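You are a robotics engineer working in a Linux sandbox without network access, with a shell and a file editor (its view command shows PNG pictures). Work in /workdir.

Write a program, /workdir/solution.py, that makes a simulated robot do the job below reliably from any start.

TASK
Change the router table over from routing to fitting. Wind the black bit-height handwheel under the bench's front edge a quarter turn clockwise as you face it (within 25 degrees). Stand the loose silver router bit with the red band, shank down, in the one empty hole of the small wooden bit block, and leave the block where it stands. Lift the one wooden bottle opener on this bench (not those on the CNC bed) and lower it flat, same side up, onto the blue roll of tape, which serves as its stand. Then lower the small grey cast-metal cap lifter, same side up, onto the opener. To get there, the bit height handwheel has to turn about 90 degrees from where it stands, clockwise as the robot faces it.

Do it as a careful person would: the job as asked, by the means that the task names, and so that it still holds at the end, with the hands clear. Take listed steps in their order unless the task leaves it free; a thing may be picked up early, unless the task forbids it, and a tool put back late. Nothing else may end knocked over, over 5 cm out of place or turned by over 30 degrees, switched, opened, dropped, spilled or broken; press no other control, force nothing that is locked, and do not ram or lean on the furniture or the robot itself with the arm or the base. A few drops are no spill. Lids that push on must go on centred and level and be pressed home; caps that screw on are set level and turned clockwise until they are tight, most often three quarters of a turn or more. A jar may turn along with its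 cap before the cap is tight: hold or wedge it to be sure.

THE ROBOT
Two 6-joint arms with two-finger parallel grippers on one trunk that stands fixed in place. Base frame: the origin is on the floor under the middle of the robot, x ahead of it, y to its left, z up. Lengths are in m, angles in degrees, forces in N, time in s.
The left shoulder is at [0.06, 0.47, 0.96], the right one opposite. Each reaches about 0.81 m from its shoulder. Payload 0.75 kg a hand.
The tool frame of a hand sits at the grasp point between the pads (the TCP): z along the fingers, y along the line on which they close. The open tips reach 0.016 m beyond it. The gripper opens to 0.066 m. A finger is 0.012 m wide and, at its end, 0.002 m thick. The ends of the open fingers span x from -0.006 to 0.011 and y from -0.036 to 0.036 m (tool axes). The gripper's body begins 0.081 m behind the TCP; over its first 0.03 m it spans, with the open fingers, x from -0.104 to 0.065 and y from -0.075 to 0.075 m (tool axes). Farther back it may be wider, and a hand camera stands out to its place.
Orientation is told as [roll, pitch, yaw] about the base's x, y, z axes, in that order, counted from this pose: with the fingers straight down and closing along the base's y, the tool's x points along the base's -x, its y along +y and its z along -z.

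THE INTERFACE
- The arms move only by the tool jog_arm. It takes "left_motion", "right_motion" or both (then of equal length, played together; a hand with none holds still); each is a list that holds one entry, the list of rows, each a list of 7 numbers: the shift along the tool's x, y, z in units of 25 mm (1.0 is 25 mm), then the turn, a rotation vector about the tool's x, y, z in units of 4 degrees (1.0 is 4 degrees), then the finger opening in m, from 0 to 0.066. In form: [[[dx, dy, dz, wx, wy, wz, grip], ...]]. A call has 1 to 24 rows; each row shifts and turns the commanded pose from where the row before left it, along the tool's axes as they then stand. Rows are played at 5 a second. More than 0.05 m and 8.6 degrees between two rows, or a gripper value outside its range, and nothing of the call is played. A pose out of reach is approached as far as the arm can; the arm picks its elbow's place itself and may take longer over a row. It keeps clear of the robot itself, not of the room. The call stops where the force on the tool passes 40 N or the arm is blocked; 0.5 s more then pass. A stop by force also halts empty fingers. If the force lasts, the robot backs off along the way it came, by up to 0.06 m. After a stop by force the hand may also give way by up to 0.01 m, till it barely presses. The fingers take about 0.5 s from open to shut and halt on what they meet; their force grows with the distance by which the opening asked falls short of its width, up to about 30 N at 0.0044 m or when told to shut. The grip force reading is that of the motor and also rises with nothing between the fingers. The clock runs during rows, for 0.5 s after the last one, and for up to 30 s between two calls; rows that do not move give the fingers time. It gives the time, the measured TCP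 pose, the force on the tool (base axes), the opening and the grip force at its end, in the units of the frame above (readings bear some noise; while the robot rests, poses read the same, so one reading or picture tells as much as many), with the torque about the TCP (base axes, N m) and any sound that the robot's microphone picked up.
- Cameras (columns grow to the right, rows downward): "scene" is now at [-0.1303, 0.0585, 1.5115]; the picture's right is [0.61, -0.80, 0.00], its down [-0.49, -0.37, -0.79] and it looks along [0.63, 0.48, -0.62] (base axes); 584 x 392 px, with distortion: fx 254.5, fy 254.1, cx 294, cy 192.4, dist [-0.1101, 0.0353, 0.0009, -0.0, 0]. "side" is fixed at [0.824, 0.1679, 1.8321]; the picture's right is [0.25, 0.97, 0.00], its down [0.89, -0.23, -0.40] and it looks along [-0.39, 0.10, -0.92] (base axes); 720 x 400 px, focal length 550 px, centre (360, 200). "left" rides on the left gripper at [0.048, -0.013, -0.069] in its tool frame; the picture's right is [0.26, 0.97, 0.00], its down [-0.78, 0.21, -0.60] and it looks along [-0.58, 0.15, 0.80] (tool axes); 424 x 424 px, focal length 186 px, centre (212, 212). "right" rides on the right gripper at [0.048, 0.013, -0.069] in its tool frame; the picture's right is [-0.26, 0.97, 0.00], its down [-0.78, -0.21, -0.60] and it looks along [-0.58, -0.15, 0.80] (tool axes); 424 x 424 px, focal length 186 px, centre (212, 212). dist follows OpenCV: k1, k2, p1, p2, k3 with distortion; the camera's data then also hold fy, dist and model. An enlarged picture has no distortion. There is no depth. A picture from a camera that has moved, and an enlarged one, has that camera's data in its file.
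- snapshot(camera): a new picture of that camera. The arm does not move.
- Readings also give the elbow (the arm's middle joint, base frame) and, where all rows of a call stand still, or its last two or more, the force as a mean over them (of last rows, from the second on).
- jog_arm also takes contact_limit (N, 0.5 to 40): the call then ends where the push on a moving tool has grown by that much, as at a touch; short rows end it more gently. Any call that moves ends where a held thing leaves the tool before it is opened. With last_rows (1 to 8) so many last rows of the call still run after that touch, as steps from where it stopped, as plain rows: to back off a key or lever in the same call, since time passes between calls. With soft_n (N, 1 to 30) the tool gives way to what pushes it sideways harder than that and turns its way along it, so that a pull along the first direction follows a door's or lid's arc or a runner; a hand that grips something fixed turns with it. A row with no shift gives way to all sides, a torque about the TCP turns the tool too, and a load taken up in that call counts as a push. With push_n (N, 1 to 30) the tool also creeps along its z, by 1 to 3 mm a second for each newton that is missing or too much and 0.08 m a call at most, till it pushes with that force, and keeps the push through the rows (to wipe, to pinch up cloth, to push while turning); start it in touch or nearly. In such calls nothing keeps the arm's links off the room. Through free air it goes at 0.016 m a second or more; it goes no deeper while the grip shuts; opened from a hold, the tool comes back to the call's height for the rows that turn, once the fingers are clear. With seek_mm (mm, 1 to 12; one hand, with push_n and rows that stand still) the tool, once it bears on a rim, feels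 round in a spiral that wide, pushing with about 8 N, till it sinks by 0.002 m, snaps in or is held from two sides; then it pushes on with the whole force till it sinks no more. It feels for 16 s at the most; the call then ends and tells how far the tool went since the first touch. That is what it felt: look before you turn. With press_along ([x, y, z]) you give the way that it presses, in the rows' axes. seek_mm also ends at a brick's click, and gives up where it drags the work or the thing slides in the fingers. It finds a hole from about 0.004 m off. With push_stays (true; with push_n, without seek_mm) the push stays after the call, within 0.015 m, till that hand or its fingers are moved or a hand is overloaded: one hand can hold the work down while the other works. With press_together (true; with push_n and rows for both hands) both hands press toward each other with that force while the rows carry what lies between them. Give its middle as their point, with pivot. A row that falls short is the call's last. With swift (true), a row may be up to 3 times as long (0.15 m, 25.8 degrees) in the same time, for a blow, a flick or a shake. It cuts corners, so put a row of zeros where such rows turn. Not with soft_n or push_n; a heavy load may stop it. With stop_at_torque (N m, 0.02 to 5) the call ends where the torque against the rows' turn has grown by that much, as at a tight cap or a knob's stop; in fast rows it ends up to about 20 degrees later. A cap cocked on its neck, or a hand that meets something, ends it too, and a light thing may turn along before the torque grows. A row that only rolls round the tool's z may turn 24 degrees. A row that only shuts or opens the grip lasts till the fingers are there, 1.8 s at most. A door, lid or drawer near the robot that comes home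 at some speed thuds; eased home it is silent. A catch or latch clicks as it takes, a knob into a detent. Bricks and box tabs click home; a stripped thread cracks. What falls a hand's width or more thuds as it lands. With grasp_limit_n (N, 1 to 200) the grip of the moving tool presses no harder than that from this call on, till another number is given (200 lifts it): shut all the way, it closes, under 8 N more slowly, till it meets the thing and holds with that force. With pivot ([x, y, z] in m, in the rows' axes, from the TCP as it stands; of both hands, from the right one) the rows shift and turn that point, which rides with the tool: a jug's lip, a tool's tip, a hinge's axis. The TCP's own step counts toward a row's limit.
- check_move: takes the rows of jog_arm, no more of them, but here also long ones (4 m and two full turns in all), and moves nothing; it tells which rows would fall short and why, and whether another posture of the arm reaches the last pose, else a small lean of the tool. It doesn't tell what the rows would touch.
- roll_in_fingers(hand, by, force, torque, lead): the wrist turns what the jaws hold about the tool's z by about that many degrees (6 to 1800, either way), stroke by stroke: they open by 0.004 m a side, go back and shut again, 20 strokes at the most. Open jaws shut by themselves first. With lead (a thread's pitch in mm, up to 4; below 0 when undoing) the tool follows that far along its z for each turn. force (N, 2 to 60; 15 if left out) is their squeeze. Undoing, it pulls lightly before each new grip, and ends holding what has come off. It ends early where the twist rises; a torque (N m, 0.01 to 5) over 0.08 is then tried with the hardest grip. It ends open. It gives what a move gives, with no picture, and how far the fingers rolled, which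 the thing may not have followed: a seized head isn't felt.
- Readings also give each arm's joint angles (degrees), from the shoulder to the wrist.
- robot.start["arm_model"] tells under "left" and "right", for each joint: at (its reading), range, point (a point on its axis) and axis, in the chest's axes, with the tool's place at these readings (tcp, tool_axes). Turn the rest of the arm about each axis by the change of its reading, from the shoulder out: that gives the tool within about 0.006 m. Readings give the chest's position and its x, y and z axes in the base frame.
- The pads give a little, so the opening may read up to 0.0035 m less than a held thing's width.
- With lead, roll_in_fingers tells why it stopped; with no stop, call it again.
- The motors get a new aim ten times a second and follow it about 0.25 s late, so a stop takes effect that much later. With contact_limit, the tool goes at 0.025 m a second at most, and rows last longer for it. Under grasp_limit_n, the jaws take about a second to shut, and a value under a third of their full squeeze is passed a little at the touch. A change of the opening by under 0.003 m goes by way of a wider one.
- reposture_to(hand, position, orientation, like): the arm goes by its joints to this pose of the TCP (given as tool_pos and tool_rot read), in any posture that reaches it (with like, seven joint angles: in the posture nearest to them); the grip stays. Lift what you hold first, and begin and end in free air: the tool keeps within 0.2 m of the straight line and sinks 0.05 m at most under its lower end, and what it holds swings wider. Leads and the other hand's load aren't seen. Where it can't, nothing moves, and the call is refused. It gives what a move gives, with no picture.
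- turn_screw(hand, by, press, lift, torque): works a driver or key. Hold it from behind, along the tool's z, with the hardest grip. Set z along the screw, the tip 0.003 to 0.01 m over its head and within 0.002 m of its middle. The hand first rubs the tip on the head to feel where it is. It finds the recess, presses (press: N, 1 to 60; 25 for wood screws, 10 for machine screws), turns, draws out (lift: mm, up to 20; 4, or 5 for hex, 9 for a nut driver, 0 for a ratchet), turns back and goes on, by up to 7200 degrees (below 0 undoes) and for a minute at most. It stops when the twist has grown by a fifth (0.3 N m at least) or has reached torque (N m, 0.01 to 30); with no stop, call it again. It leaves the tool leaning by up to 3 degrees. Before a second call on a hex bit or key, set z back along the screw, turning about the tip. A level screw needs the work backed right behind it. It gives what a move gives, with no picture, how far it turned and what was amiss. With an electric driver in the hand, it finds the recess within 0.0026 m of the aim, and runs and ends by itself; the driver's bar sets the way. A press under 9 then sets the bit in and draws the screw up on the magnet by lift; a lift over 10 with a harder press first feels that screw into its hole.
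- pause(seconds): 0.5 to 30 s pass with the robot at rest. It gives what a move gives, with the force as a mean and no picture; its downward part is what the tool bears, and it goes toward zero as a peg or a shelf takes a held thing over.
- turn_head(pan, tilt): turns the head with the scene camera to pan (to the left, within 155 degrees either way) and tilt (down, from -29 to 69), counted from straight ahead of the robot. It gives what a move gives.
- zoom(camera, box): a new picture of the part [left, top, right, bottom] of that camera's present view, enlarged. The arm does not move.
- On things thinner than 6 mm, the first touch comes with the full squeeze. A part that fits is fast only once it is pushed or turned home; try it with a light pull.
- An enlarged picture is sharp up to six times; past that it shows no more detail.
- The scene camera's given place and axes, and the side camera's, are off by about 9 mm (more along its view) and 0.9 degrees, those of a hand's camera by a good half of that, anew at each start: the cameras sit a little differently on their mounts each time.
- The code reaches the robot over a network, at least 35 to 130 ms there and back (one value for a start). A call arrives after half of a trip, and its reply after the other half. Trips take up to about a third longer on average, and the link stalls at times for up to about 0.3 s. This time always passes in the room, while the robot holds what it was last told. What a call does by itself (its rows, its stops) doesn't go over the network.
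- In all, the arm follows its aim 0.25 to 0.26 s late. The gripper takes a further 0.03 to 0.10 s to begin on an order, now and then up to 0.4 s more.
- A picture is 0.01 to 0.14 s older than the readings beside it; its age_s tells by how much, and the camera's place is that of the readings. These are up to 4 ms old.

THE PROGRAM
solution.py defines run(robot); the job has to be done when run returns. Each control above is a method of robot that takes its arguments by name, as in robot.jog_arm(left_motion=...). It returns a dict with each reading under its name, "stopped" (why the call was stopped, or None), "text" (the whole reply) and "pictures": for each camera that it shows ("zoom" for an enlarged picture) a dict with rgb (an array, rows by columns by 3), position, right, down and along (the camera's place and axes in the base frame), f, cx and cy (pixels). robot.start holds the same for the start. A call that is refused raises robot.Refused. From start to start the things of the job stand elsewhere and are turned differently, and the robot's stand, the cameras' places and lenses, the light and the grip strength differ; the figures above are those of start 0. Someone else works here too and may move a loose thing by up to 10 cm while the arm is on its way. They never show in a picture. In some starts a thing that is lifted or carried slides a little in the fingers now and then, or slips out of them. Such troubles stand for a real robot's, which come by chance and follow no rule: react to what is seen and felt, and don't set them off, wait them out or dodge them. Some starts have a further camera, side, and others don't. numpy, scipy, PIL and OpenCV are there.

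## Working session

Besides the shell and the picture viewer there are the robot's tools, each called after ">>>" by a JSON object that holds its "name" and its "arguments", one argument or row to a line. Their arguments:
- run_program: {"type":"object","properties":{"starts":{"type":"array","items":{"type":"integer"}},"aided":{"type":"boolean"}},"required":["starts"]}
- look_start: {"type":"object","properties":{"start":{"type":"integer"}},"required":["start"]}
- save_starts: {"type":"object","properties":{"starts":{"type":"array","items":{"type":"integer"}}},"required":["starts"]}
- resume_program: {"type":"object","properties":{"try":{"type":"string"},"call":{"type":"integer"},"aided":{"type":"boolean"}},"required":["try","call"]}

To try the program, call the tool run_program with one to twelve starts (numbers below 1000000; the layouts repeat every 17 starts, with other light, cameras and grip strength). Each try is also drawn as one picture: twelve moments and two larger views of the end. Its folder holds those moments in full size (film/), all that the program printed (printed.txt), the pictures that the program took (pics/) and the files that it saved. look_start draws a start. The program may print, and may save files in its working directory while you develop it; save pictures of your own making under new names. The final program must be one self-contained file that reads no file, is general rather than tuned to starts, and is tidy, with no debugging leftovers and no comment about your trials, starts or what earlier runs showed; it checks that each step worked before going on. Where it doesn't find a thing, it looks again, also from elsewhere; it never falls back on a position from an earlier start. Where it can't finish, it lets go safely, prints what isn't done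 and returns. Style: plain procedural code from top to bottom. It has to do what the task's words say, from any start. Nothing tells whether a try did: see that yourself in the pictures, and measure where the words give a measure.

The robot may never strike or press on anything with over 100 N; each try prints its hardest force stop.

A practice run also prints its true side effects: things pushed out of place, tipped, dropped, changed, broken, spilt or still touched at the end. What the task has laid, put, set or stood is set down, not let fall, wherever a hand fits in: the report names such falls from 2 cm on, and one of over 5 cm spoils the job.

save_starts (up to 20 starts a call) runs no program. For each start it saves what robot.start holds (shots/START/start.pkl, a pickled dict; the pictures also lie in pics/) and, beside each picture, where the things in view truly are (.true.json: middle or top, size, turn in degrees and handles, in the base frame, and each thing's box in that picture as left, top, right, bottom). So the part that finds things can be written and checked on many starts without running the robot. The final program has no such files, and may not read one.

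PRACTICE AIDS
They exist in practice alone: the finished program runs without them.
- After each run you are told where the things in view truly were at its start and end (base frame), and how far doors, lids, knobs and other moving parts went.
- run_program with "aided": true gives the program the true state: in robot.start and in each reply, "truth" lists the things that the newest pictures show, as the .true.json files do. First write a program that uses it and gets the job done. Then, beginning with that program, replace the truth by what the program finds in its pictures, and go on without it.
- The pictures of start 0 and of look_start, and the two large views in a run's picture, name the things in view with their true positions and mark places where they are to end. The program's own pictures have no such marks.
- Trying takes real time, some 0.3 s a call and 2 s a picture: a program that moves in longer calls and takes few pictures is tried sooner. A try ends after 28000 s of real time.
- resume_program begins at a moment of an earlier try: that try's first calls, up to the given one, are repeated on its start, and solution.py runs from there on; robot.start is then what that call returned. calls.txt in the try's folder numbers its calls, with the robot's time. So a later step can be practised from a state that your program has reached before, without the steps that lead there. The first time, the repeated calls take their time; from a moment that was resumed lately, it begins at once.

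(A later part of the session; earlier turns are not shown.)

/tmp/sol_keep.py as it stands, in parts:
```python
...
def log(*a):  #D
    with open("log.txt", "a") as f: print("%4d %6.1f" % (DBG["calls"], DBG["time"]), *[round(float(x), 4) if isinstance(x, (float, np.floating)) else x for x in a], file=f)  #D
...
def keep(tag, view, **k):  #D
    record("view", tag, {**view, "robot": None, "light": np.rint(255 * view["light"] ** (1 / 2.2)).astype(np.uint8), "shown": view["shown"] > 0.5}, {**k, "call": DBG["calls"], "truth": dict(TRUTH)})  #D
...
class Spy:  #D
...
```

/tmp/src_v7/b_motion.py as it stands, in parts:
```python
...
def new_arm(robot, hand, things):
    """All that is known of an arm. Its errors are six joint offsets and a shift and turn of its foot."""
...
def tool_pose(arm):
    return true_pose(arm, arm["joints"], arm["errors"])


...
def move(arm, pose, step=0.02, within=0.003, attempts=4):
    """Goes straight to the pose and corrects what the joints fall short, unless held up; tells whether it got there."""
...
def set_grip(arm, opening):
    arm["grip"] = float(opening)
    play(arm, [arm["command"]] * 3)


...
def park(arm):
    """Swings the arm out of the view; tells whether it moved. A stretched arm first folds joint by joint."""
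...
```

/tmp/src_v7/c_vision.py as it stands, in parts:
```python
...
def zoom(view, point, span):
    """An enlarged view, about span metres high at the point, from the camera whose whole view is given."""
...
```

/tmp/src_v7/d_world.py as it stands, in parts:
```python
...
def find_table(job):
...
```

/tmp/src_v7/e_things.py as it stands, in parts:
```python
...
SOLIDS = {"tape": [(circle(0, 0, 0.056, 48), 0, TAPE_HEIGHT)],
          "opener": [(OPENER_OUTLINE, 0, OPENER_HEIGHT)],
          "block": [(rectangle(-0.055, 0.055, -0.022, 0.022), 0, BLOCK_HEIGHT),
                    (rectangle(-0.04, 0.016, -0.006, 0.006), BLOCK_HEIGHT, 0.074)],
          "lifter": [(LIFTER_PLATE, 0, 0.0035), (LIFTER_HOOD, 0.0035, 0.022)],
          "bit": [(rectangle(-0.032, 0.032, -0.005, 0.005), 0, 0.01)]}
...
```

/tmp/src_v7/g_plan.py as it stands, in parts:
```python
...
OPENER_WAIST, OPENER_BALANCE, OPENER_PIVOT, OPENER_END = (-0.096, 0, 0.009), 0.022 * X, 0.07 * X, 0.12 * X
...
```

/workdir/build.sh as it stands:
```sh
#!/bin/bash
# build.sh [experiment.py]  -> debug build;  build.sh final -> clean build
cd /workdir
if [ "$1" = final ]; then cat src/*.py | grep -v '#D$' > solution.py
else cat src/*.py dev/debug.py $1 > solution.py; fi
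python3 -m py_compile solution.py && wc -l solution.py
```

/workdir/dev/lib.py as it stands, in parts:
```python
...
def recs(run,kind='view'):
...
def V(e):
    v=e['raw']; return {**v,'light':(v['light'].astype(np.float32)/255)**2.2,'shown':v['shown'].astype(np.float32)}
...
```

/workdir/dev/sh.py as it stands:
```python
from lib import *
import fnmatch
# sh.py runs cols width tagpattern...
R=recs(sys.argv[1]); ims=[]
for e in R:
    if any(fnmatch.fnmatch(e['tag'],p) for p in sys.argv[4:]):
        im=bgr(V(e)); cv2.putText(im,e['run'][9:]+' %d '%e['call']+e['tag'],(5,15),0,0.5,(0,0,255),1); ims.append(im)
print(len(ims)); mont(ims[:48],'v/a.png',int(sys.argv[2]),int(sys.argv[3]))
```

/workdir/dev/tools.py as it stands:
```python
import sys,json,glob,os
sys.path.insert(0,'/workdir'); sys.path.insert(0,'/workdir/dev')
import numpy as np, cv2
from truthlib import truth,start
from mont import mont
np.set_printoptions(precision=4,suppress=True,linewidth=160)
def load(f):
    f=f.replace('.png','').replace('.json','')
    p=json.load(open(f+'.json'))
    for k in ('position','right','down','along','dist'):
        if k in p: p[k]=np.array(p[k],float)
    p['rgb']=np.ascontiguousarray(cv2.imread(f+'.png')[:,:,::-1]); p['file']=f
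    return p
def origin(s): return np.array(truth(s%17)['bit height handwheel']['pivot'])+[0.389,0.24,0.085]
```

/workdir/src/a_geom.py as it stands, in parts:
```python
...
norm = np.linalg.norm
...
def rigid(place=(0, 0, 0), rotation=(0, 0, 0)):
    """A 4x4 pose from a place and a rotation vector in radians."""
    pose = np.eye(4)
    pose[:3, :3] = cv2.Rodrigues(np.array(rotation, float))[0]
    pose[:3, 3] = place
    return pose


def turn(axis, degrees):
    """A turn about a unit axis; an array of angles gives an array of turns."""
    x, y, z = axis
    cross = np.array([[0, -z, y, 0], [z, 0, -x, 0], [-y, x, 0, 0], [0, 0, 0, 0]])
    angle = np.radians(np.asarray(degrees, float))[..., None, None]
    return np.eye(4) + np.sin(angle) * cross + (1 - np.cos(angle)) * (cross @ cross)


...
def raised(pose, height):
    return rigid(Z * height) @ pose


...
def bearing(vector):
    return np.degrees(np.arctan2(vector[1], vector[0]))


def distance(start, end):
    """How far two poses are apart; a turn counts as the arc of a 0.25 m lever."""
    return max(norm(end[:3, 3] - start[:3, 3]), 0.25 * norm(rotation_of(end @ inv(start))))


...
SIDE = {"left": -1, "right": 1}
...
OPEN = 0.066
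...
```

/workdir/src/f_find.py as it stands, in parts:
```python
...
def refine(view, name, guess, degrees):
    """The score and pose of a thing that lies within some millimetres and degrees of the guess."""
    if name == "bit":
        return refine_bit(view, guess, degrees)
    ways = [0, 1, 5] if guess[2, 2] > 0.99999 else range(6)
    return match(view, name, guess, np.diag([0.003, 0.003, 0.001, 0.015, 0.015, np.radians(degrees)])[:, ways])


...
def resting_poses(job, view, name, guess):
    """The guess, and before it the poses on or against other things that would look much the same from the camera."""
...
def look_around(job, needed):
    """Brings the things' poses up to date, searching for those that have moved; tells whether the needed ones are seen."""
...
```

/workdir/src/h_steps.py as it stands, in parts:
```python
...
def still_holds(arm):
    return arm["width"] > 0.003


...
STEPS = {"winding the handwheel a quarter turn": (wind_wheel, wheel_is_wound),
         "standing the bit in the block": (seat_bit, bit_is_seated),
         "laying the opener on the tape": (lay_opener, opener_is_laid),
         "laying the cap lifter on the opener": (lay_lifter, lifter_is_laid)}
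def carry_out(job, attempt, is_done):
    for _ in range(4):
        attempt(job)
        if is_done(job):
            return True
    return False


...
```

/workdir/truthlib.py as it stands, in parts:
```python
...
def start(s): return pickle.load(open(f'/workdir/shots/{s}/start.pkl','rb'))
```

```bash
cd /workdir; cat dev/lib.py; cat > dev/t_p.py <<'EOF'
from lib import *
import lib,time
R=recs('033_start4')
job=dict(things={'tape':rigid((-0.164,0.2407,0)),'block':rigid((-0.2552,-0.02,0))@turn(Z,-90),'lifter':rigid((-0.1972,0.1272,0))@turn(Z,175)},base=rigid((-.82,0,-.83)))
n=0
for e in R:
    if e['tag']=='seek opener' and e['call']>70 and n<2:
        n+=1
        v=V(e); t=time.time(); P=resting_poses(job,v,'opener',e['guess']); print(time.time()-t)
        best=0
        for p in P:
            s,q=refine(v,'opener',p,5); print(p[:3,3],np.degrees(p[2,:2]),'->',round(s,2),q[:3,3],np.degrees(q[2,:2]),bearing(q[:2,0]))
            if s>best: best,pose=s,q
    if e['tag']=='confirm opener' and e['call']>90 and e['call']<160:
        v=V(e); s,q=refine(v,'opener',pose,3); print(e['raw']['camera'],round(s,2),q[:3,3],np.degrees(q[2,:2]),bearing(q[:2,0]))
EOF
OMP_NUM_THREADS=1 python3 dev/t_p.py
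```

```text
import sys,glob,os,json,pickle,time
sys.path.insert(0,'/workdir'); sys.path.insert(0,'/workdir/dev')
from tools import load,origin,truth,start,mont
for _f in sorted(glob.glob('/workdir/src/*.py')): exec(compile(open(_f).read(),_f,'exec'))
np.set_printoptions(precision=4,suppress=True,linewidth=200)
def bgr(v,g=2.2): return np.ascontiguousarray((255*np.clip(v['light'] if isinstance(v,dict) else v,0,1)**(1/g)).astype(np.uint8)[:,:,::-1])
def draw(view,camera,edges,k=2,g=2.2,col=(0,255,0),im=None):
    if im is None: im=cv2.resize(bgr(view,g),None,fx=k,fy=k,interpolation=cv2.INTER_CUBIC)
    for a in project(view,edges[:,:3],camera):
        if abs(a).max()<2000: cv2.circle(im,tuple(np.rint(((a+.5)*k-.5)*8).astype(int).tolist()),6,col,-1,cv2.LINE_AA,3)
    return im
def recs(run,kind='view'):
    out=[]
    for fn in sorted(glob.glob(f'/workdir/runs/{run}/rec.pkl')):
      with open(fn,'rb') as f:
        while True:
            try: a=pickle.load(f)
            except EOFError: break
            if a[0]!=kind: continue
            if kind=='view': out.append(dict(tag=a[1],raw=a[2],run=fn.split('/')[-2],**a[3]))
            else: out.append(a[1:])
    return out
def V(e):
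    v=e['raw']; return {**v,'light':(v['light'].astype(np.float32)/255)**2.2,'shown':v['shown'].astype(np.float32)}
def log(*a): pass
def record(*a): pass
def keep(*a,**k): pass
NAMES={'wheel':'bit height handwheel','bit':'straight bit','block':'bit block','lifter':'cast cap lifter','opener':'rounded bottle opener','tape':'masking tape'}
def true_of(e,k):
    t=e['truth'][NAMES[k]]; O=origin(int(e['run'].split('start')[1])); return rigid((np.array(t['centre'])-O)*[1,1,0])@turn(Z,t.get('yaw',0))
def ortho(v,T,h,hx,hy,cell,grid=0.01,g=2.2):
    xs,ys=np.meshgrid(np.arange(-hx,hx,cell),np.arange(hy,-hy,-cell)); px=project(v,carried(T,np.dstack([xs,ys,0*xs+h]))); im=bgr(sample(v['light'],px),g); o=im.copy()
    for x in np.arange(-30,31)*grid:
        c=(0,0,255) if abs(x)<1e-9 else (0,200,0)
        cv2.line(o,(int(round((x+hx)/cell)),0),(int(round((x+hx)/cell)),9999),c); cv2.line(o,(0,int(round((hy-x)/cell))),(9999,int(round((hy-x)/cell))),c)
    return cv2.addWeighted(im,.7,o,.3,0)
0.25057554244995117
[-0.2925  0.33    0.0107] [ 2.1491 10.6762] -> 0.93 [-0.2944  0.3255  0.0095] [ 2.0222 10.8938] -80.26026681973545
[-0.3023  0.3248  0.01  ] [2.0074 9.9725] -> 0.93 [-0.2948  0.3253  0.01  ] [ 2.0827 10.7785] -80.31687150736651
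[-0.2925  0.33    0.    ] [0. 0.] -> 0.54 [-0.2886  0.3291  0.    ] [0. 0.] -77.54706022457643
0.21523141860961914
[-0.2925  0.33    0.0107] [ 2.1491 10.6762] -> 0.92 [-0.2944  0.3255  0.0096] [ 2.0172 10.8917] -80.25517625812124
[-0.3023  0.3248  0.01  ] [2.0074 9.9725] -> 0.93 [-0.2948  0.3253  0.01  ] [ 2.0775 10.7725] -80.3108768037953
[-0.2925  0.33    0.    ] [0. 0.] -> 0.57 [-0.2887  0.3291  0.    ] [0. 0.] -77.58253972281885
left 0.91 [-0.2959  0.326   0.0119] [ 1.5043 10.3693] -79.84987459009695
scene 0.93 [-0.2942  0.3256  0.0093] [ 2.0191 10.925 ] -80.26661619281344
left 0.93 [-0.2961  0.3258  0.0118] [ 1.549  10.4164] -79.76805187687411
scene 0.94 [-0.2942  0.3255  0.0093] [ 2.0182 10.9121] -80.26544914601911
left 0.9 [-0.2963  0.326   0.0118] [ 1.561  10.4795] -79.76610820825724
```

```bash
cd /workdir; cat > dev/e26.py <<'EOF'

_look=look_at_load; CNT=dict()
def look_at_load(arm):
    if arm["holds"]=="opener" and CNT["d"] and still_holds(arm):
        p=(tool_pose(arm)@arm["load"]@[*OPENER_BALANCE,1])
        if norm(p[:2]-arm["things"]["tape"][:2,3])<CNT["d"][0] and distance(tool_pose(arm)@arm["load"],arm["things"]["opener"])>0.04:
            CNT["d"].pop(0); mode=CNT["m"].pop(0); log("LOOSEN",mode)
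            if mode:
                arm["robot"].jog_arm(**{arm["hand"]+"_motion":[[[0,0,0,0,0,0,0]]*6]},grasp_limit_n=5)
            else:
                set_grip(arm,OPEN); move(arm,raised(tool_pose(arm),.02),.008,within=.02); set_grip(arm,0)
            keep("s",zoom(CNT["job"]["scene"],p[:3],.45))
    _look(arm)
_release=release
def release(arm):
    _release(arm)
    arm["robot"].jog_arm(**{arm["hand"]+"_motion":[[[0,0,0,0,0,0,arm["grip"]]]*1]},grasp_limit_n=200)
def run(robot):
    robot = Spy(robot)
    job = dict(robot=robot, things={}, tried=[], undone=list(STEPS))
    job["arms"] = [new_arm(robot, hand, job["things"]) for hand in SIDE]
    for arm in job["arms"]: park(arm)
    find_table(job); look_around(job, list(SOLIDS))
    rng=np.random.default_rng(int(robot.start["pictures"]["scene"]["rgb"].sum()))
    CNT.update(d=[rng.uniform(.11,.15),rng.uniform(.06,.09)],m=list(rng.random(2)<.5)); print(CNT); CNT["job"]=job
    print(carry_out(job,lay_opener,opener_is_laid))
EOF
./build.sh dev/e26.py
```

```text
1802 solution.py
```

>>> {"name": "run_program", "arguments": {
  "starts": [4,6,30,0,9,15],
  "aided": true
}}

```text
start 4: the program ran to its end; ended at 397 s after 347 calls; force stops 0; side effects: rounded bottle opener was let fall 2 cm into its place; picture: runs/034_start4/film.png
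truly, at the start (base frame, m): bit height handwheel middle [0.425, -0.21, 0.749], turned to -0.0 degrees (shut 0.0, open 360.0); straight bit middle [0.522, 0.093, 0.834], turned 90.0 degrees; fourth bit hole top [0.57, -0.026, 0.838], turned 0.0 degrees; rounded bottle opener middle [0.5, 0.36, 0.839], turned -90.0 degrees; masking tape middle [0.661, 0.271, 0.842], turned -92.0 degrees; cast cap lifter middle [0.628, 0.157, 0.841], turned 175.0 degrees; ball-nose bit middle [0.57, -0.002, 0.871], turned 0.0 degrees; v-groove bit middle [0.57, 0.022, 0.869], turned 0.0 degrees; end mill middle [0.57, 0.046, 0.871], turned 0.0 degrees; bit block middle [0.57, 0.01, 0.845], turned -90.0 degrees
truly, at the end (base frame, m): bit height handwheel middle [0.425, -0.21, 0.749], turned to -0.0 degrees (shut 0.0, open 360.0); straight bit middle [0.522, 0.093, 0.834], turned 90.0 degrees; fourth bit hole top [0.57, -0.026, 0.838], turned 0.0 degrees; rounded bottle opener middle [0.555, 0.344, 0.855], turned -62.0 degrees; masking tape middle [0.661, 0.271, 0.842], turned -92.0 degrees; cast cap lifter middle [0.628, 0.157, 0.841], turned 175.0 degrees
truly, parts that move: bit height handwheel turns from 0 (shut) to 360 (open) degrees: -0 at the start, -0 to -0 on the way, -0 at the end; outfeed featherboard knob turns from 0 (shut) to 180 (open) degrees: 0 at the start, 0 to 0 on the way, 0 at the end; outfeed featherboard slides from 0 (shut) to 22 (open) mm: 0 at the start, 0 to 0 on the way, 0 at the end; round-over bit turns from 0 (shut) to 360 (open) degrees: 0 at the start, 0 to 0 on the way, 0 at the end; outfeed fence knob turns from 0 (shut) to 180 (open) degrees: 0 at the start, 0 to 0 on the way, 0 at the end; guide bearing turns from 0 (shut) to 360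 (open) degrees: 0 at the start, 0 to 0 on the way, 0 at the end; router switch turns from 0 (shut) to 30 (open) degrees: -0 at the start, -0 to -0 on the way, -0 at the end; infeed featherboard knob turns from 0 (shut) to 180 (open) degrees: 0 at the start, 0 to 0 on the way, 0 at the end
{'d': [0.12076491068437624, 0.08143697863030668], 'm': [np.False_, np.True_]}
False

start 6: the program ran to its end; ended at 671 s after 608 calls; force stops 0; side effects: none; picture: runs/034_start6/film.png
truly, at the start (base frame, m): bit height handwheel middle [0.325, -0.21, 0.749], turned to -0.0 degrees (shut 0.0, open 360.0); straight bit middle [0.422, 0.093, 0.834], turned 90.0 degrees; fourth bit hole top [0.47, -0.026, 0.838], turned 0.0 degrees; rounded bottle opener middle [0.4, 0.36, 0.839], turned -90.0 degrees; masking tape middle [0.541, 0.295, 0.842], turned -90.0 degrees; cast cap lifter middle [0.541, 0.154, 0.841], turned 29.0 degrees; v-groove bit middle [0.47, 0.022, 0.869], turned 0.0 degrees; ball-nose bit middle [0.47, -0.002, 0.871], turned 0.0 degrees; end mill middle [0.47, 0.046, 0.871], turned 0.0 degrees; bit block middle [0.47, 0.01, 0.845], turned -90.0 degrees
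truly, at the end (base frame, m): bit height handwheel middle [0.325, -0.21, 0.749], turned to -0.0 degrees (shut 0.0, open 360.0); straight bit middle [0.422, 0.093, 0.834], turned 90.0 degrees; fourth bit hole top [0.47, -0.026, 0.838], turned 0.0 degrees; rounded bottle opener middle [0.503, 0.362, 0.86], turned -17.0 degrees; masking tape middle [0.541, 0.295, 0.842], turned -90.0 degrees; cast cap lifter middle [0.541, 0.154, 0.841], turned 29.0 degrees
truly, parts that move: bit height handwheel turns from 0 (shut) to 360 (open) degrees: -0 at the start, -0 to -0 on the way, -0 at the end; outfeed featherboard knob turns from 0 (shut) to 180 (open) degrees: 0 at the start, 0 to 0 on the way, 0 at the end; outfeed featherboard slides from 0 (shut) to 22 (open) mm: 0 at the start, 0 to 0 on the way, 0 at the end; round-over bit turns from 0 (shut) to 360 (open) degrees: 0 at the start, 0 to 0 on the way, 0 at the end; router fence slides from 0 (shut) to 113 (open) mm: 0 at the start, 0 to 0 on the way, 0 at the end
{'d': [0.13169035909404708, 0.07424592500002584], 'm': [np.False_, np.True_]}
False

start 30: the program ran to its end; ended at 411 s after 294 calls; force stops 0; side effects: none; picture: runs/034_start30/film.png
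truly, at the start (base frame, m): bit height handwheel middle [0.325, -0.51, 0.749], turned to -0.0 degrees (shut 0.0, open 360.0); straight bit middle [0.422, -0.207, 0.834], turned 90.0 degrees; fourth bit hole top [0.47, -0.326, 0.838], turned 0.0 degrees; rounded bottle opener middle [0.425, 0.187, 0.839], turned 179.0 degrees; masking tape middle [0.541, -0.005, 0.842], turned -90.0 degrees; cast cap lifter middle [0.516, -0.146, 0.841], turned -171.0 degrees; v-groove bit middle [0.47, -0.278, 0.869], turned 0.0 degrees; ball-nose bit middle [0.47, -0.302, 0.871], turned 0.0 degrees; end mill middle [0.47, -0.254, 0.871], turned 0.0 degrees; bit block middle [0.47, -0.29, 0.845], turned -90.0 degrees; round-over bit middle [0.725, -0.27, 0.826], turned to 0.0 degrees (shut 0.0, open 360.0)
truly, at the end (base frame, m): bit height handwheel middle [0.325, -0.51, 0.749], turned to -0.0 degrees (shut 0.0, open 360.0); straight bit middle [0.422, -0.207, 0.834], turned 90.0 degrees; fourth bit hole top [0.47, -0.326, 0.838], turned 0.0 degrees; rounded bottle opener middle [0.492, 0.096, 0.857], turned -87.0 degrees; masking tape middle [0.541, -0.005, 0.842], turned -90.0 degrees; cast cap lifter middle [0.516, -0.146, 0.841], turned -171.0 degrees
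truly, parts that move: bit height handwheel turns from 0 (shut) to 360 (open) degrees: -0 at the start, -0 to -0 on the way, -0 at the end; round-over bit turns from 0 (shut) to 360 (open) degrees: 0 at the start, 0 to 0 on the way, 0 at the end; outfeed featherboard knob turns from 0 (shut) to 180 (open) degrees: 0 at the start, 0 to 0 on the way, 0 at the end; outfeed featherboard slides from 0 (shut) to 22 (open) mm: 0 at the start, 0 to 0 on the way, 0 at the end; guide bearing turns from 0 (shut) to 360 (open) degrees: 0 at the start, 0 to 0 on the way, 0 at the end; infeed featherboard knob turns from 0 (shut) to 180 (open) degrees: 0 at the start, 0 to 0 on the way, 0 at the end; infeed featherboard slides from 0 (shut) to 22 (open) mm: 0 at the start, 0 to 0 on the way, 0 at the end; router switch turns from 0 (shut) to 30 (open) degrees: -0 at the start, -0 to -0 on the way, -0 at the end
{'d': [0.1238270471318888, 0.06341387376515313], 'm': [np.False_, np.False_]}
False

start 0: the program ran to its end; ended at 358 s after 262 calls; force stops 0; side effects: none; picture: runs/034_start0/film.png
truly, at the start (base frame, m): bit height handwheel middle [0.475, 0.04, 0.749], turned to -0.0 degrees (shut 0.0, open 360.0); straight bit middle [0.572, 0.342, 0.834], turned 90.0 degrees; fourth bit hole top [0.62, 0.224, 0.838], turned 0.0 degrees; rounded bottle opener middle [0.55, 0.61, 0.839], turned -90.0 degrees; masking tape middle [0.691, 0.545, 0.842], turned -90.0 degrees; cast cap lifter middle [0.583, 0.406, 0.841], turned 103.0 degrees; end mill middle [0.62, 0.296, 0.871], turned 0.0 degrees; v-groove bit middle [0.62, 0.272, 0.869], turned 0.0 degrees; ball-nose bit middle [0.62, 0.248, 0.871], turned 0.0 degrees; bit block middle [0.62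, 0.26, 0.845], turned -90.0 degrees
truly, at the end (base frame, m): bit height handwheel middle [0.475, 0.04, 0.749], turned to -0.0 degrees (shut 0.0, open 360.0); straight bit middle [0.572, 0.342, 0.834], turned 90.0 degrees; fourth bit hole top [0.62, 0.224, 0.838], turned 0.0 degrees; rounded bottle opener middle [0.644, 0.581, 0.864], turned -61.0 degrees; masking tape middle [0.692, 0.545, 0.842], turned -90.0 degrees; cast cap lifter middle [0.583, 0.406, 0.841], turned 103.0 degrees
truly, parts that move: bit height handwheel turns from 0 (shut) to 360 (open) degrees: -0 at the start, -0 to -0 on the way, -0 at the end; round-over bit turns from 0 (shut) to 360 (open) degrees: 0 at the start, 0 to 0 on the way, 0 at the end; outfeed featherboard knob turns from 0 (shut) to 180 (open) degrees: 0 at the start, 0 to 0 on the way, 0 at the end; outfeed featherboard slides from 0 (shut) to 22 (open) mm: 0 at the start, 0 to 0 on the way, 0 at the end; sander switch slides from 0 (shut) to 14 (open) mm: 0 at the start, 0 to 0 on the way, 0 at the end; router switch turns from 0 (shut) to 30 (open) degrees: -0 at the start, -0 to -0 on the way, -0 at the end; sander pad turns from 0 (shut) to 360 (open) degrees: -0 at the start, -0 to -0 on the way, -0 at the end
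{'d': [0.14606437252525686, 0.08210474981593968], 'm': [np.False_, np.True_]}
False

start 9: the program ran to its end; ended at 288 s after 221 calls; force stops 0; side effects: none; picture: runs/034_start9/film.png
truly, at the start (base frame, m): bit height handwheel middle [0.525, -0.81, 0.749], turned to -0.0 degrees (shut 0.0, open 360.0); straight bit middle [0.622, -0.508, 0.834], turned 90.0 degrees; fourth bit hole top [0.67, -0.626, 0.838], turned 0.0 degrees; rounded bottle opener middle [0.671, -0.15, 0.839], turned 2.0 degrees; masking tape middle [0.62, -0.303, 0.842], turned 6.0 degrees; cast cap lifter middle [0.734, -0.433, 0.841], turned 103.0 degrees; end mill middle [0.67, -0.554, 0.871], turned 0.0 degrees; v-groove bit middle [0.67, -0.578, 0.869], turned 0.0 degrees
truly, at the end (base frame, m): bit height handwheel middle [0.525, -0.81, 0.749], turned to -0.0 degrees (shut 0.0, open 360.0); straight bit middle [0.622, -0.508, 0.834], turned 90.0 degrees; fourth bit hole top [0.67, -0.626, 0.838], turned 0.0 degrees; rounded bottle opener middle [0.622, -0.3, 0.864], turned 33.0 degrees; masking tape middle [0.62, -0.304, 0.842], turned 6.0 degrees; cast cap lifter middle [0.734, -0.433, 0.841], turned 103.0 degrees
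truly, parts that move: bit height handwheel turns from 0 (shut) to 360 (open) degrees: -0 at the start, -0 to -0 on the way, -0 at the end; round-over bit turns from 0 (shut) to 360 (open) degrees: 0 at the start, 0 to 0 on the way, 0 at the end; outfeed featherboard knob turns from 0 (shut) to 180 (open) degrees: 0 at the start, 0 to 0 on the way, 0 at the end; outfeed featherboard slides from 0 (shut) to 22 (open) mm: 0 at the start, 0 to 0 on the way, 0 at the end; router fence slides from 0 (shut) to 113 (open) mm: 0 at the start, 0 to 0 on the way, 0 at the end; infeed featherboard knob turns from 0 (shut) to 180 (open) degrees: 0 at the start, 0 to 0 on the way, 0 at the end; infeed featherboard slides from 0 (shut) to 22 (open) mm: 0 at the start, 0 to 0 on the way, 0 at the end; guide bearing turns from 0 (shut) to 360 (open) degrees: 0 at the start, 0 to 0 on the way, 0 at the end
{'d': [0.143164566977159, 0.08535758817925196], 'm': [np.True_, np.False_]}
True

start 15: the program ran to its end; ended at 296 s after 222 calls; force stops 0; side effects: none; picture: runs/034_start15/film.png
truly, at the start (base frame, m): bit height handwheel middle [0.425, -0.21, 0.749], turned to -0.0 degrees (shut 0.0, open 360.0); straight bit middle [0.522, 0.092, 0.834], turned 90.0 degrees; fourth bit hole top [0.57, -0.026, 0.838], turned 0.0 degrees; rounded bottle opener middle [0.5, 0.36, 0.839], turned -90.0 degrees; masking tape middle [0.659, 0.325, 0.842], turned -83.0 degrees; cast cap lifter middle [0.552, 0.161, 0.841], turned 94.0 degrees; v-groove bit middle [0.57, 0.022, 0.869], turned 0.0 degrees; ball-nose bit middle [0.57, -0.002, 0.871], turned 0.0 degrees; bit block middle [0.57, 0.01, 0.845], turned -90.0 degrees
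truly, at the end (base frame, m): bit height handwheel middle [0.425, -0.21, 0.749], turned to -0.0 degrees (shut 0.0, open 360.0); straight bit middle [0.522, 0.092, 0.834], turned 90.0 degrees; fourth bit hole top [0.57, -0.026, 0.838], turned 0.0 degrees; rounded bottle opener middle [0.578, 0.381, 0.857], turned -77.0 degrees; masking tape middle [0.659, 0.325, 0.842], turned -83.0 degrees; cast cap lifter middle [0.552, 0.161, 0.841], turned 94.0 degrees
truly, parts that move: bit height handwheel turns from 0 (shut) to 360 (open) degrees: -0 at the start, -0 to -0 on the way, -0 at the end; outfeed featherboard knob turns from 0 (shut) to 180 (open) degrees: 0 at the start, 0 to 0 on the way, 0 at the end; outfeed featherboard slides from 0 (shut) to 22 (open) mm: 0 at the start, 0 to 0 on the way, 0 at the end; round-over bit turns from 0 (shut) to 360 (open) degrees: 0 at the start, 0 to 0 on the way, 0 at the end; router switch turns from 0 (shut) to 30 (open) degrees: -0 at the start, -0 to -0 on the way, -0 at the end; infeed featherboard knob turns from 0 (shut) to 180 (open) degrees: 0 at the start, 0 to 0 on the way, 0 at the end; infeed featherboard slides from 0 (shut) to 22 (open) mm: 0 at the start, 0 to 0 on the way, 0 at the end; guide bearing turns from 0 (shut) to 360 (open) degrees: 0 at the start, 0 to 0 on the way, 0 at the end
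{'d': [0.1137248470819632, 0.08663965801666593], 'm': [np.True_, np.True_]}
False
```

```bash
cd /workdir; for s in 4 6 30 0 15; do echo == $s; grep -E "PLAN|STOP|gripped|lifted|LOOSEN|things" runs/034_start$s/log.txt | sed -E "s/things.*('opener': \([^)]*\)).*missing/\1 missing/" | cut -c1-140 | head -34; done; OMP_NUM_THREADS=1 python3 dev/sh.py '034*' 4 400 s
```

```text
== 4
  23   18.3 'opener': (-0.3254, 0.3296, 0.0, -90) missing []
  28   18.3 'opener': (-0.3254, 0.3296, 0.0, -90) missing []
  28   18.3 PLAN opener place 0.295 left (0, -32, 0, 0) [-0.1648  0.2408  0.025 ] 10 [1.   0.79 1.  ]
  47   59.4 gripped opener 0.0503 32.6
  50   62.9 lifted opener 0.0503 0.2053
  60   76.3 LOOSEN False
  85  104.9 'opener': (-0.279, 0.3073, 0.012, -68) missing []
 123  164.9 'opener': (-0.2782, 0.3082, 0.011, -70) missing ['tape']
 128  164.9 'opener': (-0.2778, 0.3084, 0.0106, -70) missing []
 133  164.9 'opener': (-0.2775, 0.3085, 0.0104, -70) missing []
 133  164.9 PLAN opener place -0.0345 left (0, -32, -4, 0) [-0.1648  0.2408  0.025 ] 10 [1.   0.65 1.  ]
 155  193.9 'opener': (-0.2788, 0.3074, 0.0118, -68) missing []
 160  193.9 'opener': (-0.2779, 0.3082, 0.0108, -69) missing []
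 160  193.9 PLAN opener place -0.0826 left (0, -32, -4, 0) [-0.1649  0.2408  0.025 ] 11 [1.   0.84 1.  ]
 180  217.6 'opener': (-0.279, 0.3072, 0.012, -68) missing []
 185  217.6 'opener': (-0.2779, 0.3084, 0.0107, -69) missing []
 185  217.6 PLAN opener place -0.4569 left (0, -32, -4, 0) [-0.1649  0.2408  0.025 ] 11 [1.   0.73 1.  ]
 208  241.4 'opener': (-0.2788, 0.3074, 0.0118, -68) missing ['tape']
 221  241.4 'opener': (-0.2771, 0.3088, 0.0108, -69) missing []
 221  241.4 PLAN opener place -0.8234 left (0, -32, -4, 0) [-0.1649  0.2408  0.025 ] 11 [1.   0.61 1.  ]
 236  267.3 'opener': (-0.279, 0.3078, 0.0115, -70) missing []
 265  310.0 'opener': (-0.2775, 0.3087, 0.0112, -70) missing ['tape']
 276  319.6 'opener': (-0.2781, 0.3084, 0.011, -70) missing ['tape']
 284  319.6 'opener': (-0.278, 0.3085, 0.0108, -70) missing []
 284  319.6 PLAN opener place -1.1491 left (0, -32, -4, 0) [-0.1649  0.2408  0.025 ] 10 [1.   0.53 1.  ]
 307  340.6 'opener': (-0.2784, 0.3078, 0.0117, -68) missing []
 336  386.2 'opener': (-0.2778, 0.3083, 0.0107, -69) missing ['tape']
 347  395.9 'opener': (-0.2774, 0.3085, 0.0103, -69) missing []
== 6
  21   17.4 'opener': (-0.3252, 0.3294, 0.0, -90) missing []
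  26   17.4 'opener': (-0.3251, 0.3295, 0.0, -90) missing []
  26   17.4 PLAN opener place 0.4868 left (0, -32, 0, 0) [-0.1841  0.2645  0.025 ] 0 [0.81 0.79 1.  ]
  45   58.0 gripped opener 0.0502 28.5
  48   61.4 lifted opener 0.0502 1.7689
  55   71.8 LOOSEN False
  76  101.0 'opener': (-0.3104, 0.3461, 0.0125, -66) missing []
  81  101.0 'opener': (-0.3096, 0.3466, 0.0117, -66) missing []
  81  101.0 PLAN opener place 0.3063 left (0, -28, -4, 0) [-0.184   0.2644  0.025 ] 4 [0.81 0.82 1.  ]
  96  122.9 'opener': (-0.3099, 0.3453, 0.0, -66) missing []
 101  122.9 'opener': (-0.3099, 0.3454, 0.0, -66) missing []
 101  122.9 PLAN opener place 0.1168 left (0, -32, 0, 0) [-0.1841  0.2644  0.025 ] 4 [0.9  0.79 1.  ]
 116  143.7 'opener': (-0.3106, 0.3464, 0.0127, -66) missing []
 124  143.7 'opener': (-0.3108, 0.3461, 0.0128, -66) missing []
 124  143.7 PLAN opener place -0.0688 left (0, -32, -4, 0) [-0.184   0.2644  0.025 ] 14 [0.95 1.   1.  ]
 139  166.7 'opener': (-0.3108, 0.3461, 0.0127, -66) missing []
 144  166.7 'opener': (-0.3096, 0.3463, 0.0117, -66) missing []
 144  166.7 PLAN opener place -0.4231 left (0, -32, -4, 0) [-0.184   0.2644  0.025 ] 14 [0.94 0.84 1.  ]
 159  188.3 'opener': (-0.3112, 0.3459, 0.013, -66) missing []
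 167  188.3 'opener': (-0.3113, 0.346, 0.0131, -66) missing []
 167  188.3 PLAN opener place -0.577 left (0, -32, -4, 0) [-0.184   0.2644  0.025 ] 14 [0.94 1.   1.  ]
 182  211.5 'opener': (-0.3103, 0.3462, 0.0123, -66) missing []
 187  211.5 'opener': (-0.3094, 0.3466, 0.0114, -66) missing []
 187  211.5 PLAN opener place -0.9669 left (0, -28, -4, 0) [-0.184   0.2644  0.025 ] 4 [0.83 0.79 1.  ]
 202  232.9 'opener': (-0.31, 0.3461, 0.0, -66) missing []
 207  232.9 'opener': (-0.3099, 0.3452, 0.0, -66) missing []
 207  232.9 PLAN opener place -1.1332 left (0, -32, 0, 0) [-0.184   0.2644  0.025 ] 4 [0.91 0.79 1.  ]
 222  253.9 'opener': (-0.3113, 0.3462, 0.0133, -66) missing []
 227  253.9 'opener': (-0.3101, 0.3462, 0.0123, -66) missing []
 227  253.9 PLAN opener place -1.3581 left (0, -32, -4, 0) [-0.1841  0.2644  0.025 ] 14 [0.95 0.91 1.  ]
 242  275.1 'opener': (-0.3106, 0.346, 0.0125, -66) missing []
 247  275.1 'opener': (-0.3095, 0.3463, 0.0115, -66) missing []
 252  275.1 'opener': (-0.3088, 0.3468, 0.0108, -66) missing []
 252  275.1 PLAN opener place -1.7283 left (0, -30, -4, 0) [-0.1841  0.2644  0.025 ] 4 [0.77 0.77 1.  ]
== 30
  23   24.3 'opener': (-0.3004, 0.4568, 0.0, 179) missing []
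  28   24.3 'opener': (-0.3004, 0.4568, 0.0, 179) missing []
  28   24.3 PLAN opener swivel 0.0886 left (0, 0, 0, 0) [-0.3089  0.492   0.    ] -151 [1.   0.93 0.98]
  52   71.6 'opener': (-0.2719, 0.4079, 0.0, -179) missing []
  57   71.6 'opener': (-0.2719, 0.408, 0.0, -179) missing []
  57   71.6 PLAN opener swivel 0.122 left (180, -10, 0, 0) [-0.2888  0.4528  0.    ] -139 [1.   0.93 0.98]
  67   96.8 gripped opener 0.0493 33.2
  77  107.9 'opener': (-0.2883, 0.4534, 0.0, -139) missing []
  77  107.9 PLAN opener place 0.43 left (0, -32, 0, 0) [-0.1841  0.2647  0.025 ] 1 [1.   0.79 1.  ]
  86  128.1 gripped opener 0.0501 32.3
  87  131.0 STOP [  15.8973   46.1312   58.4179   27.6035   91.6849 -125.6775] 0.012 ["left joints allow a turn about the tool's z of: [50.0
  87  131.0 lifted opener 0.0 0.6805
  96  137.7 'opener': (-0.2819, 0.4572, 0.0, -140) missing []
  96  137.7 PLAN opener place 0.1751 left (0, -32, 0, 0) [-0.1841  0.2647  0.025 ] 0 [0.94 0.79 1.  ]
 105  152.6 gripped opener 0.0501 32.5
 108  156.2 lifted opener 0.0499 1.0126
 115  166.3 STOP [  16.6969   40.2897   65.496    32.8394   82.1828 -110.5365] 0.0116 ["left joints allow a turn about the tool's z of: [60.
 126  175.4 'opener': (-0.2607, 0.4299, 0.0, -129) missing []
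 131  175.4 'opener': (-0.2608, 0.4299, 0.0, -129) missing []
 131  175.4 PLAN opener swivel 0.3551 left (0, 0, 0, 0) [-0.2709  0.4367  0.    ] -119 [1.   0.93 0.98]
 140  197.0 gripped opener 0.0493 33.1
 149  204.7 'opener': (-0.271, 0.4382, 0.0, -120) missing []
 149  204.7 PLAN opener place 0.48 left (0, -32, 0, 0) [-0.1841  0.2647  0.025 ] 0 [1.   0.79 1.  ]
 157  219.7 gripped opener 0.0501 33.3
 160  223.2 lifted opener 0.0499 0.7672
 170  236.8 LOOSEN False
 191  267.6 'opener': (-0.2289, 0.3801, 0.0156, -91) missing ['tape']
 226  314.6 'opener': (-0.2281, 0.3803, 0.0148, -91) missing []
 226  314.6 PLAN opener place 0.4733 left (0, -32, 0, 0) [-0.1828  0.2656  0.025 ] -1 [1.   0.95 1.  ]
 237  340.3 gripped opener 0.0503 32.4
 240  344.0 lifted opener 0.0503 6.0547
 241  347.2 STOP [ 23.6742  23.5204  94.7251  37.0103  46.502  -83.2452] 0.0111 ["left joints allow a turn about the tool's z of: [90.0, -25
 253  355.7 'opener': (-0.231, 0.3651, 0.0166, -87) missing ['tape']
 283  400.2 'opener': (-0.23, 0.3654, 0.0156, -87) missing ['tape']
== 0
  20   24.8 'opener': (-0.3253, 0.3294, 0.0, -90) missing []
  25   24.8 'opener': (-0.3253, 0.3294, 0.0, -90) missing []
  25   24.8 PLAN opener place -0.0392 left (0, -22, 4, 0) [-0.184   0.2643  0.025 ] -50 [0.8  0.71 1.  ]
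  49   65.6 'opener': (-0.3465, 0.3594, 0.0, -90) missing []
  54   65.6 'opener': (-0.3466, 0.3594, 0.0, -90) missing []
  54   65.6 PLAN opener swivel 0.5919 left (0, 0, 0, 0) [-0.3588  0.3584  0.    ] -80 [1.   0.93 0.98]
  63   86.2 gripped opener 0.0492 29.8
  72   93.8 'opener': (-0.3592, 0.3599, 0.0, -81) missing []
  72   93.8 PLAN opener place 0.7168 left (0, -32, 0, 0) [-0.184   0.2642  0.025 ] -51 [0.97 0.79 1.  ]
  80  109.5 gripped opener 0.0503 30.0
  83  113.1 lifted opener 0.05 0.7296
  90  123.2 LOOSEN False
 109  147.9 'opener': (-0.3058, 0.3397, 0.0118, -73) missing []
 114  147.9 'opener': (-0.3057, 0.3398, 0.0117, -73) missing []
 114  147.9 PLAN opener place 0.6083 left (0, -32, -4, 0) [-0.1837  0.264   0.025 ] -43 [1. 1. 1.]
 124  171.8 gripped opener 0.0518 28.0
 127  175.4 lifted opener 0.05 10.3612
 136  183.5 'opener': (-0.3051, 0.3443, 0.0136, -72) missing []
 136  183.5 PLAN opener place 0.45 left (0, -32, 0, 0) [-0.1832  0.2642  0.025 ] -52 [1. 1. 1.]
 145  200.1 gripped opener 0.05 30.4
 148  203.7 lifted opener 0.05 9.8329
 155  214.2 LOOSEN True
 178  238.7 'opener': (-0.232, 0.3004, 0.025, -61) missing ['tape']
 215  296.7 'opener': (-0.232, 0.3004, 0.025, -61) missing ['tape']
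 225  306.7 'opener': (-0.232, 0.3004, 0.025, -61) missing ['tape']
 252  347.7 'opener': (-0.232, 0.3004, 0.025, -61) missing ['tape']
 262  357.7 'opener': (-0.232, 0.3004, 0.025, -61) missing ['tape']
== 15
  20   18.4 'opener': (-0.3253, 0.3295, 0.0, -90) missing []
  25   18.4 'opener': (-0.3253, 0.3295, 0.0, -90) missing []
  25   18.4 PLAN opener place 0.6368 left (0, -32, 0, 0) [-0.1665  0.2945  0.025 ] -60 [1.   0.79 1.  ]
  49   59.9 'opener': (-0.3381, 0.3994, 0.0, -90) missing []
  54   59.9 'opener': (-0.3382, 0.3994, 0.0, -90) missing []
  54   59.9 PLAN opener place 0.4668 left (0, -32, 0, 0) [-0.1665  0.2945  0.025 ] -60 [1.   0.79 1.  ]
  64   82.7 gripped opener 0.0502 25.0
  67   86.7 lifted opener 0.0502 0.9371
  77  100.1 LOOSEN True
  82  105.9 LOOSEN True
 102  128.9 'opener': (-0.2423, 0.352, 0.0186, -77) missing ['tape']
 138  184.8 'opener': (-0.2416, 0.3523, 0.018, -77) missing ['tape']
 148  194.7 'opener': (-0.2408, 0.3527, 0.0175, -76) missing ['tape']
 175  235.5 'opener': (-0.2406, 0.3529, 0.0171, -76) missing ['tape']
 185  245.4 'opener': (-0.2401, 0.3532, 0.0167, -76) missing ['tape']
 212  286.0 'opener': (-0.2396, 0.3533, 0.0163, -76) missing ['tape']
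 222  295.9 'opener': (-0.2397, 0.3535, 0.0161, -76) missing ['tape']
10
```

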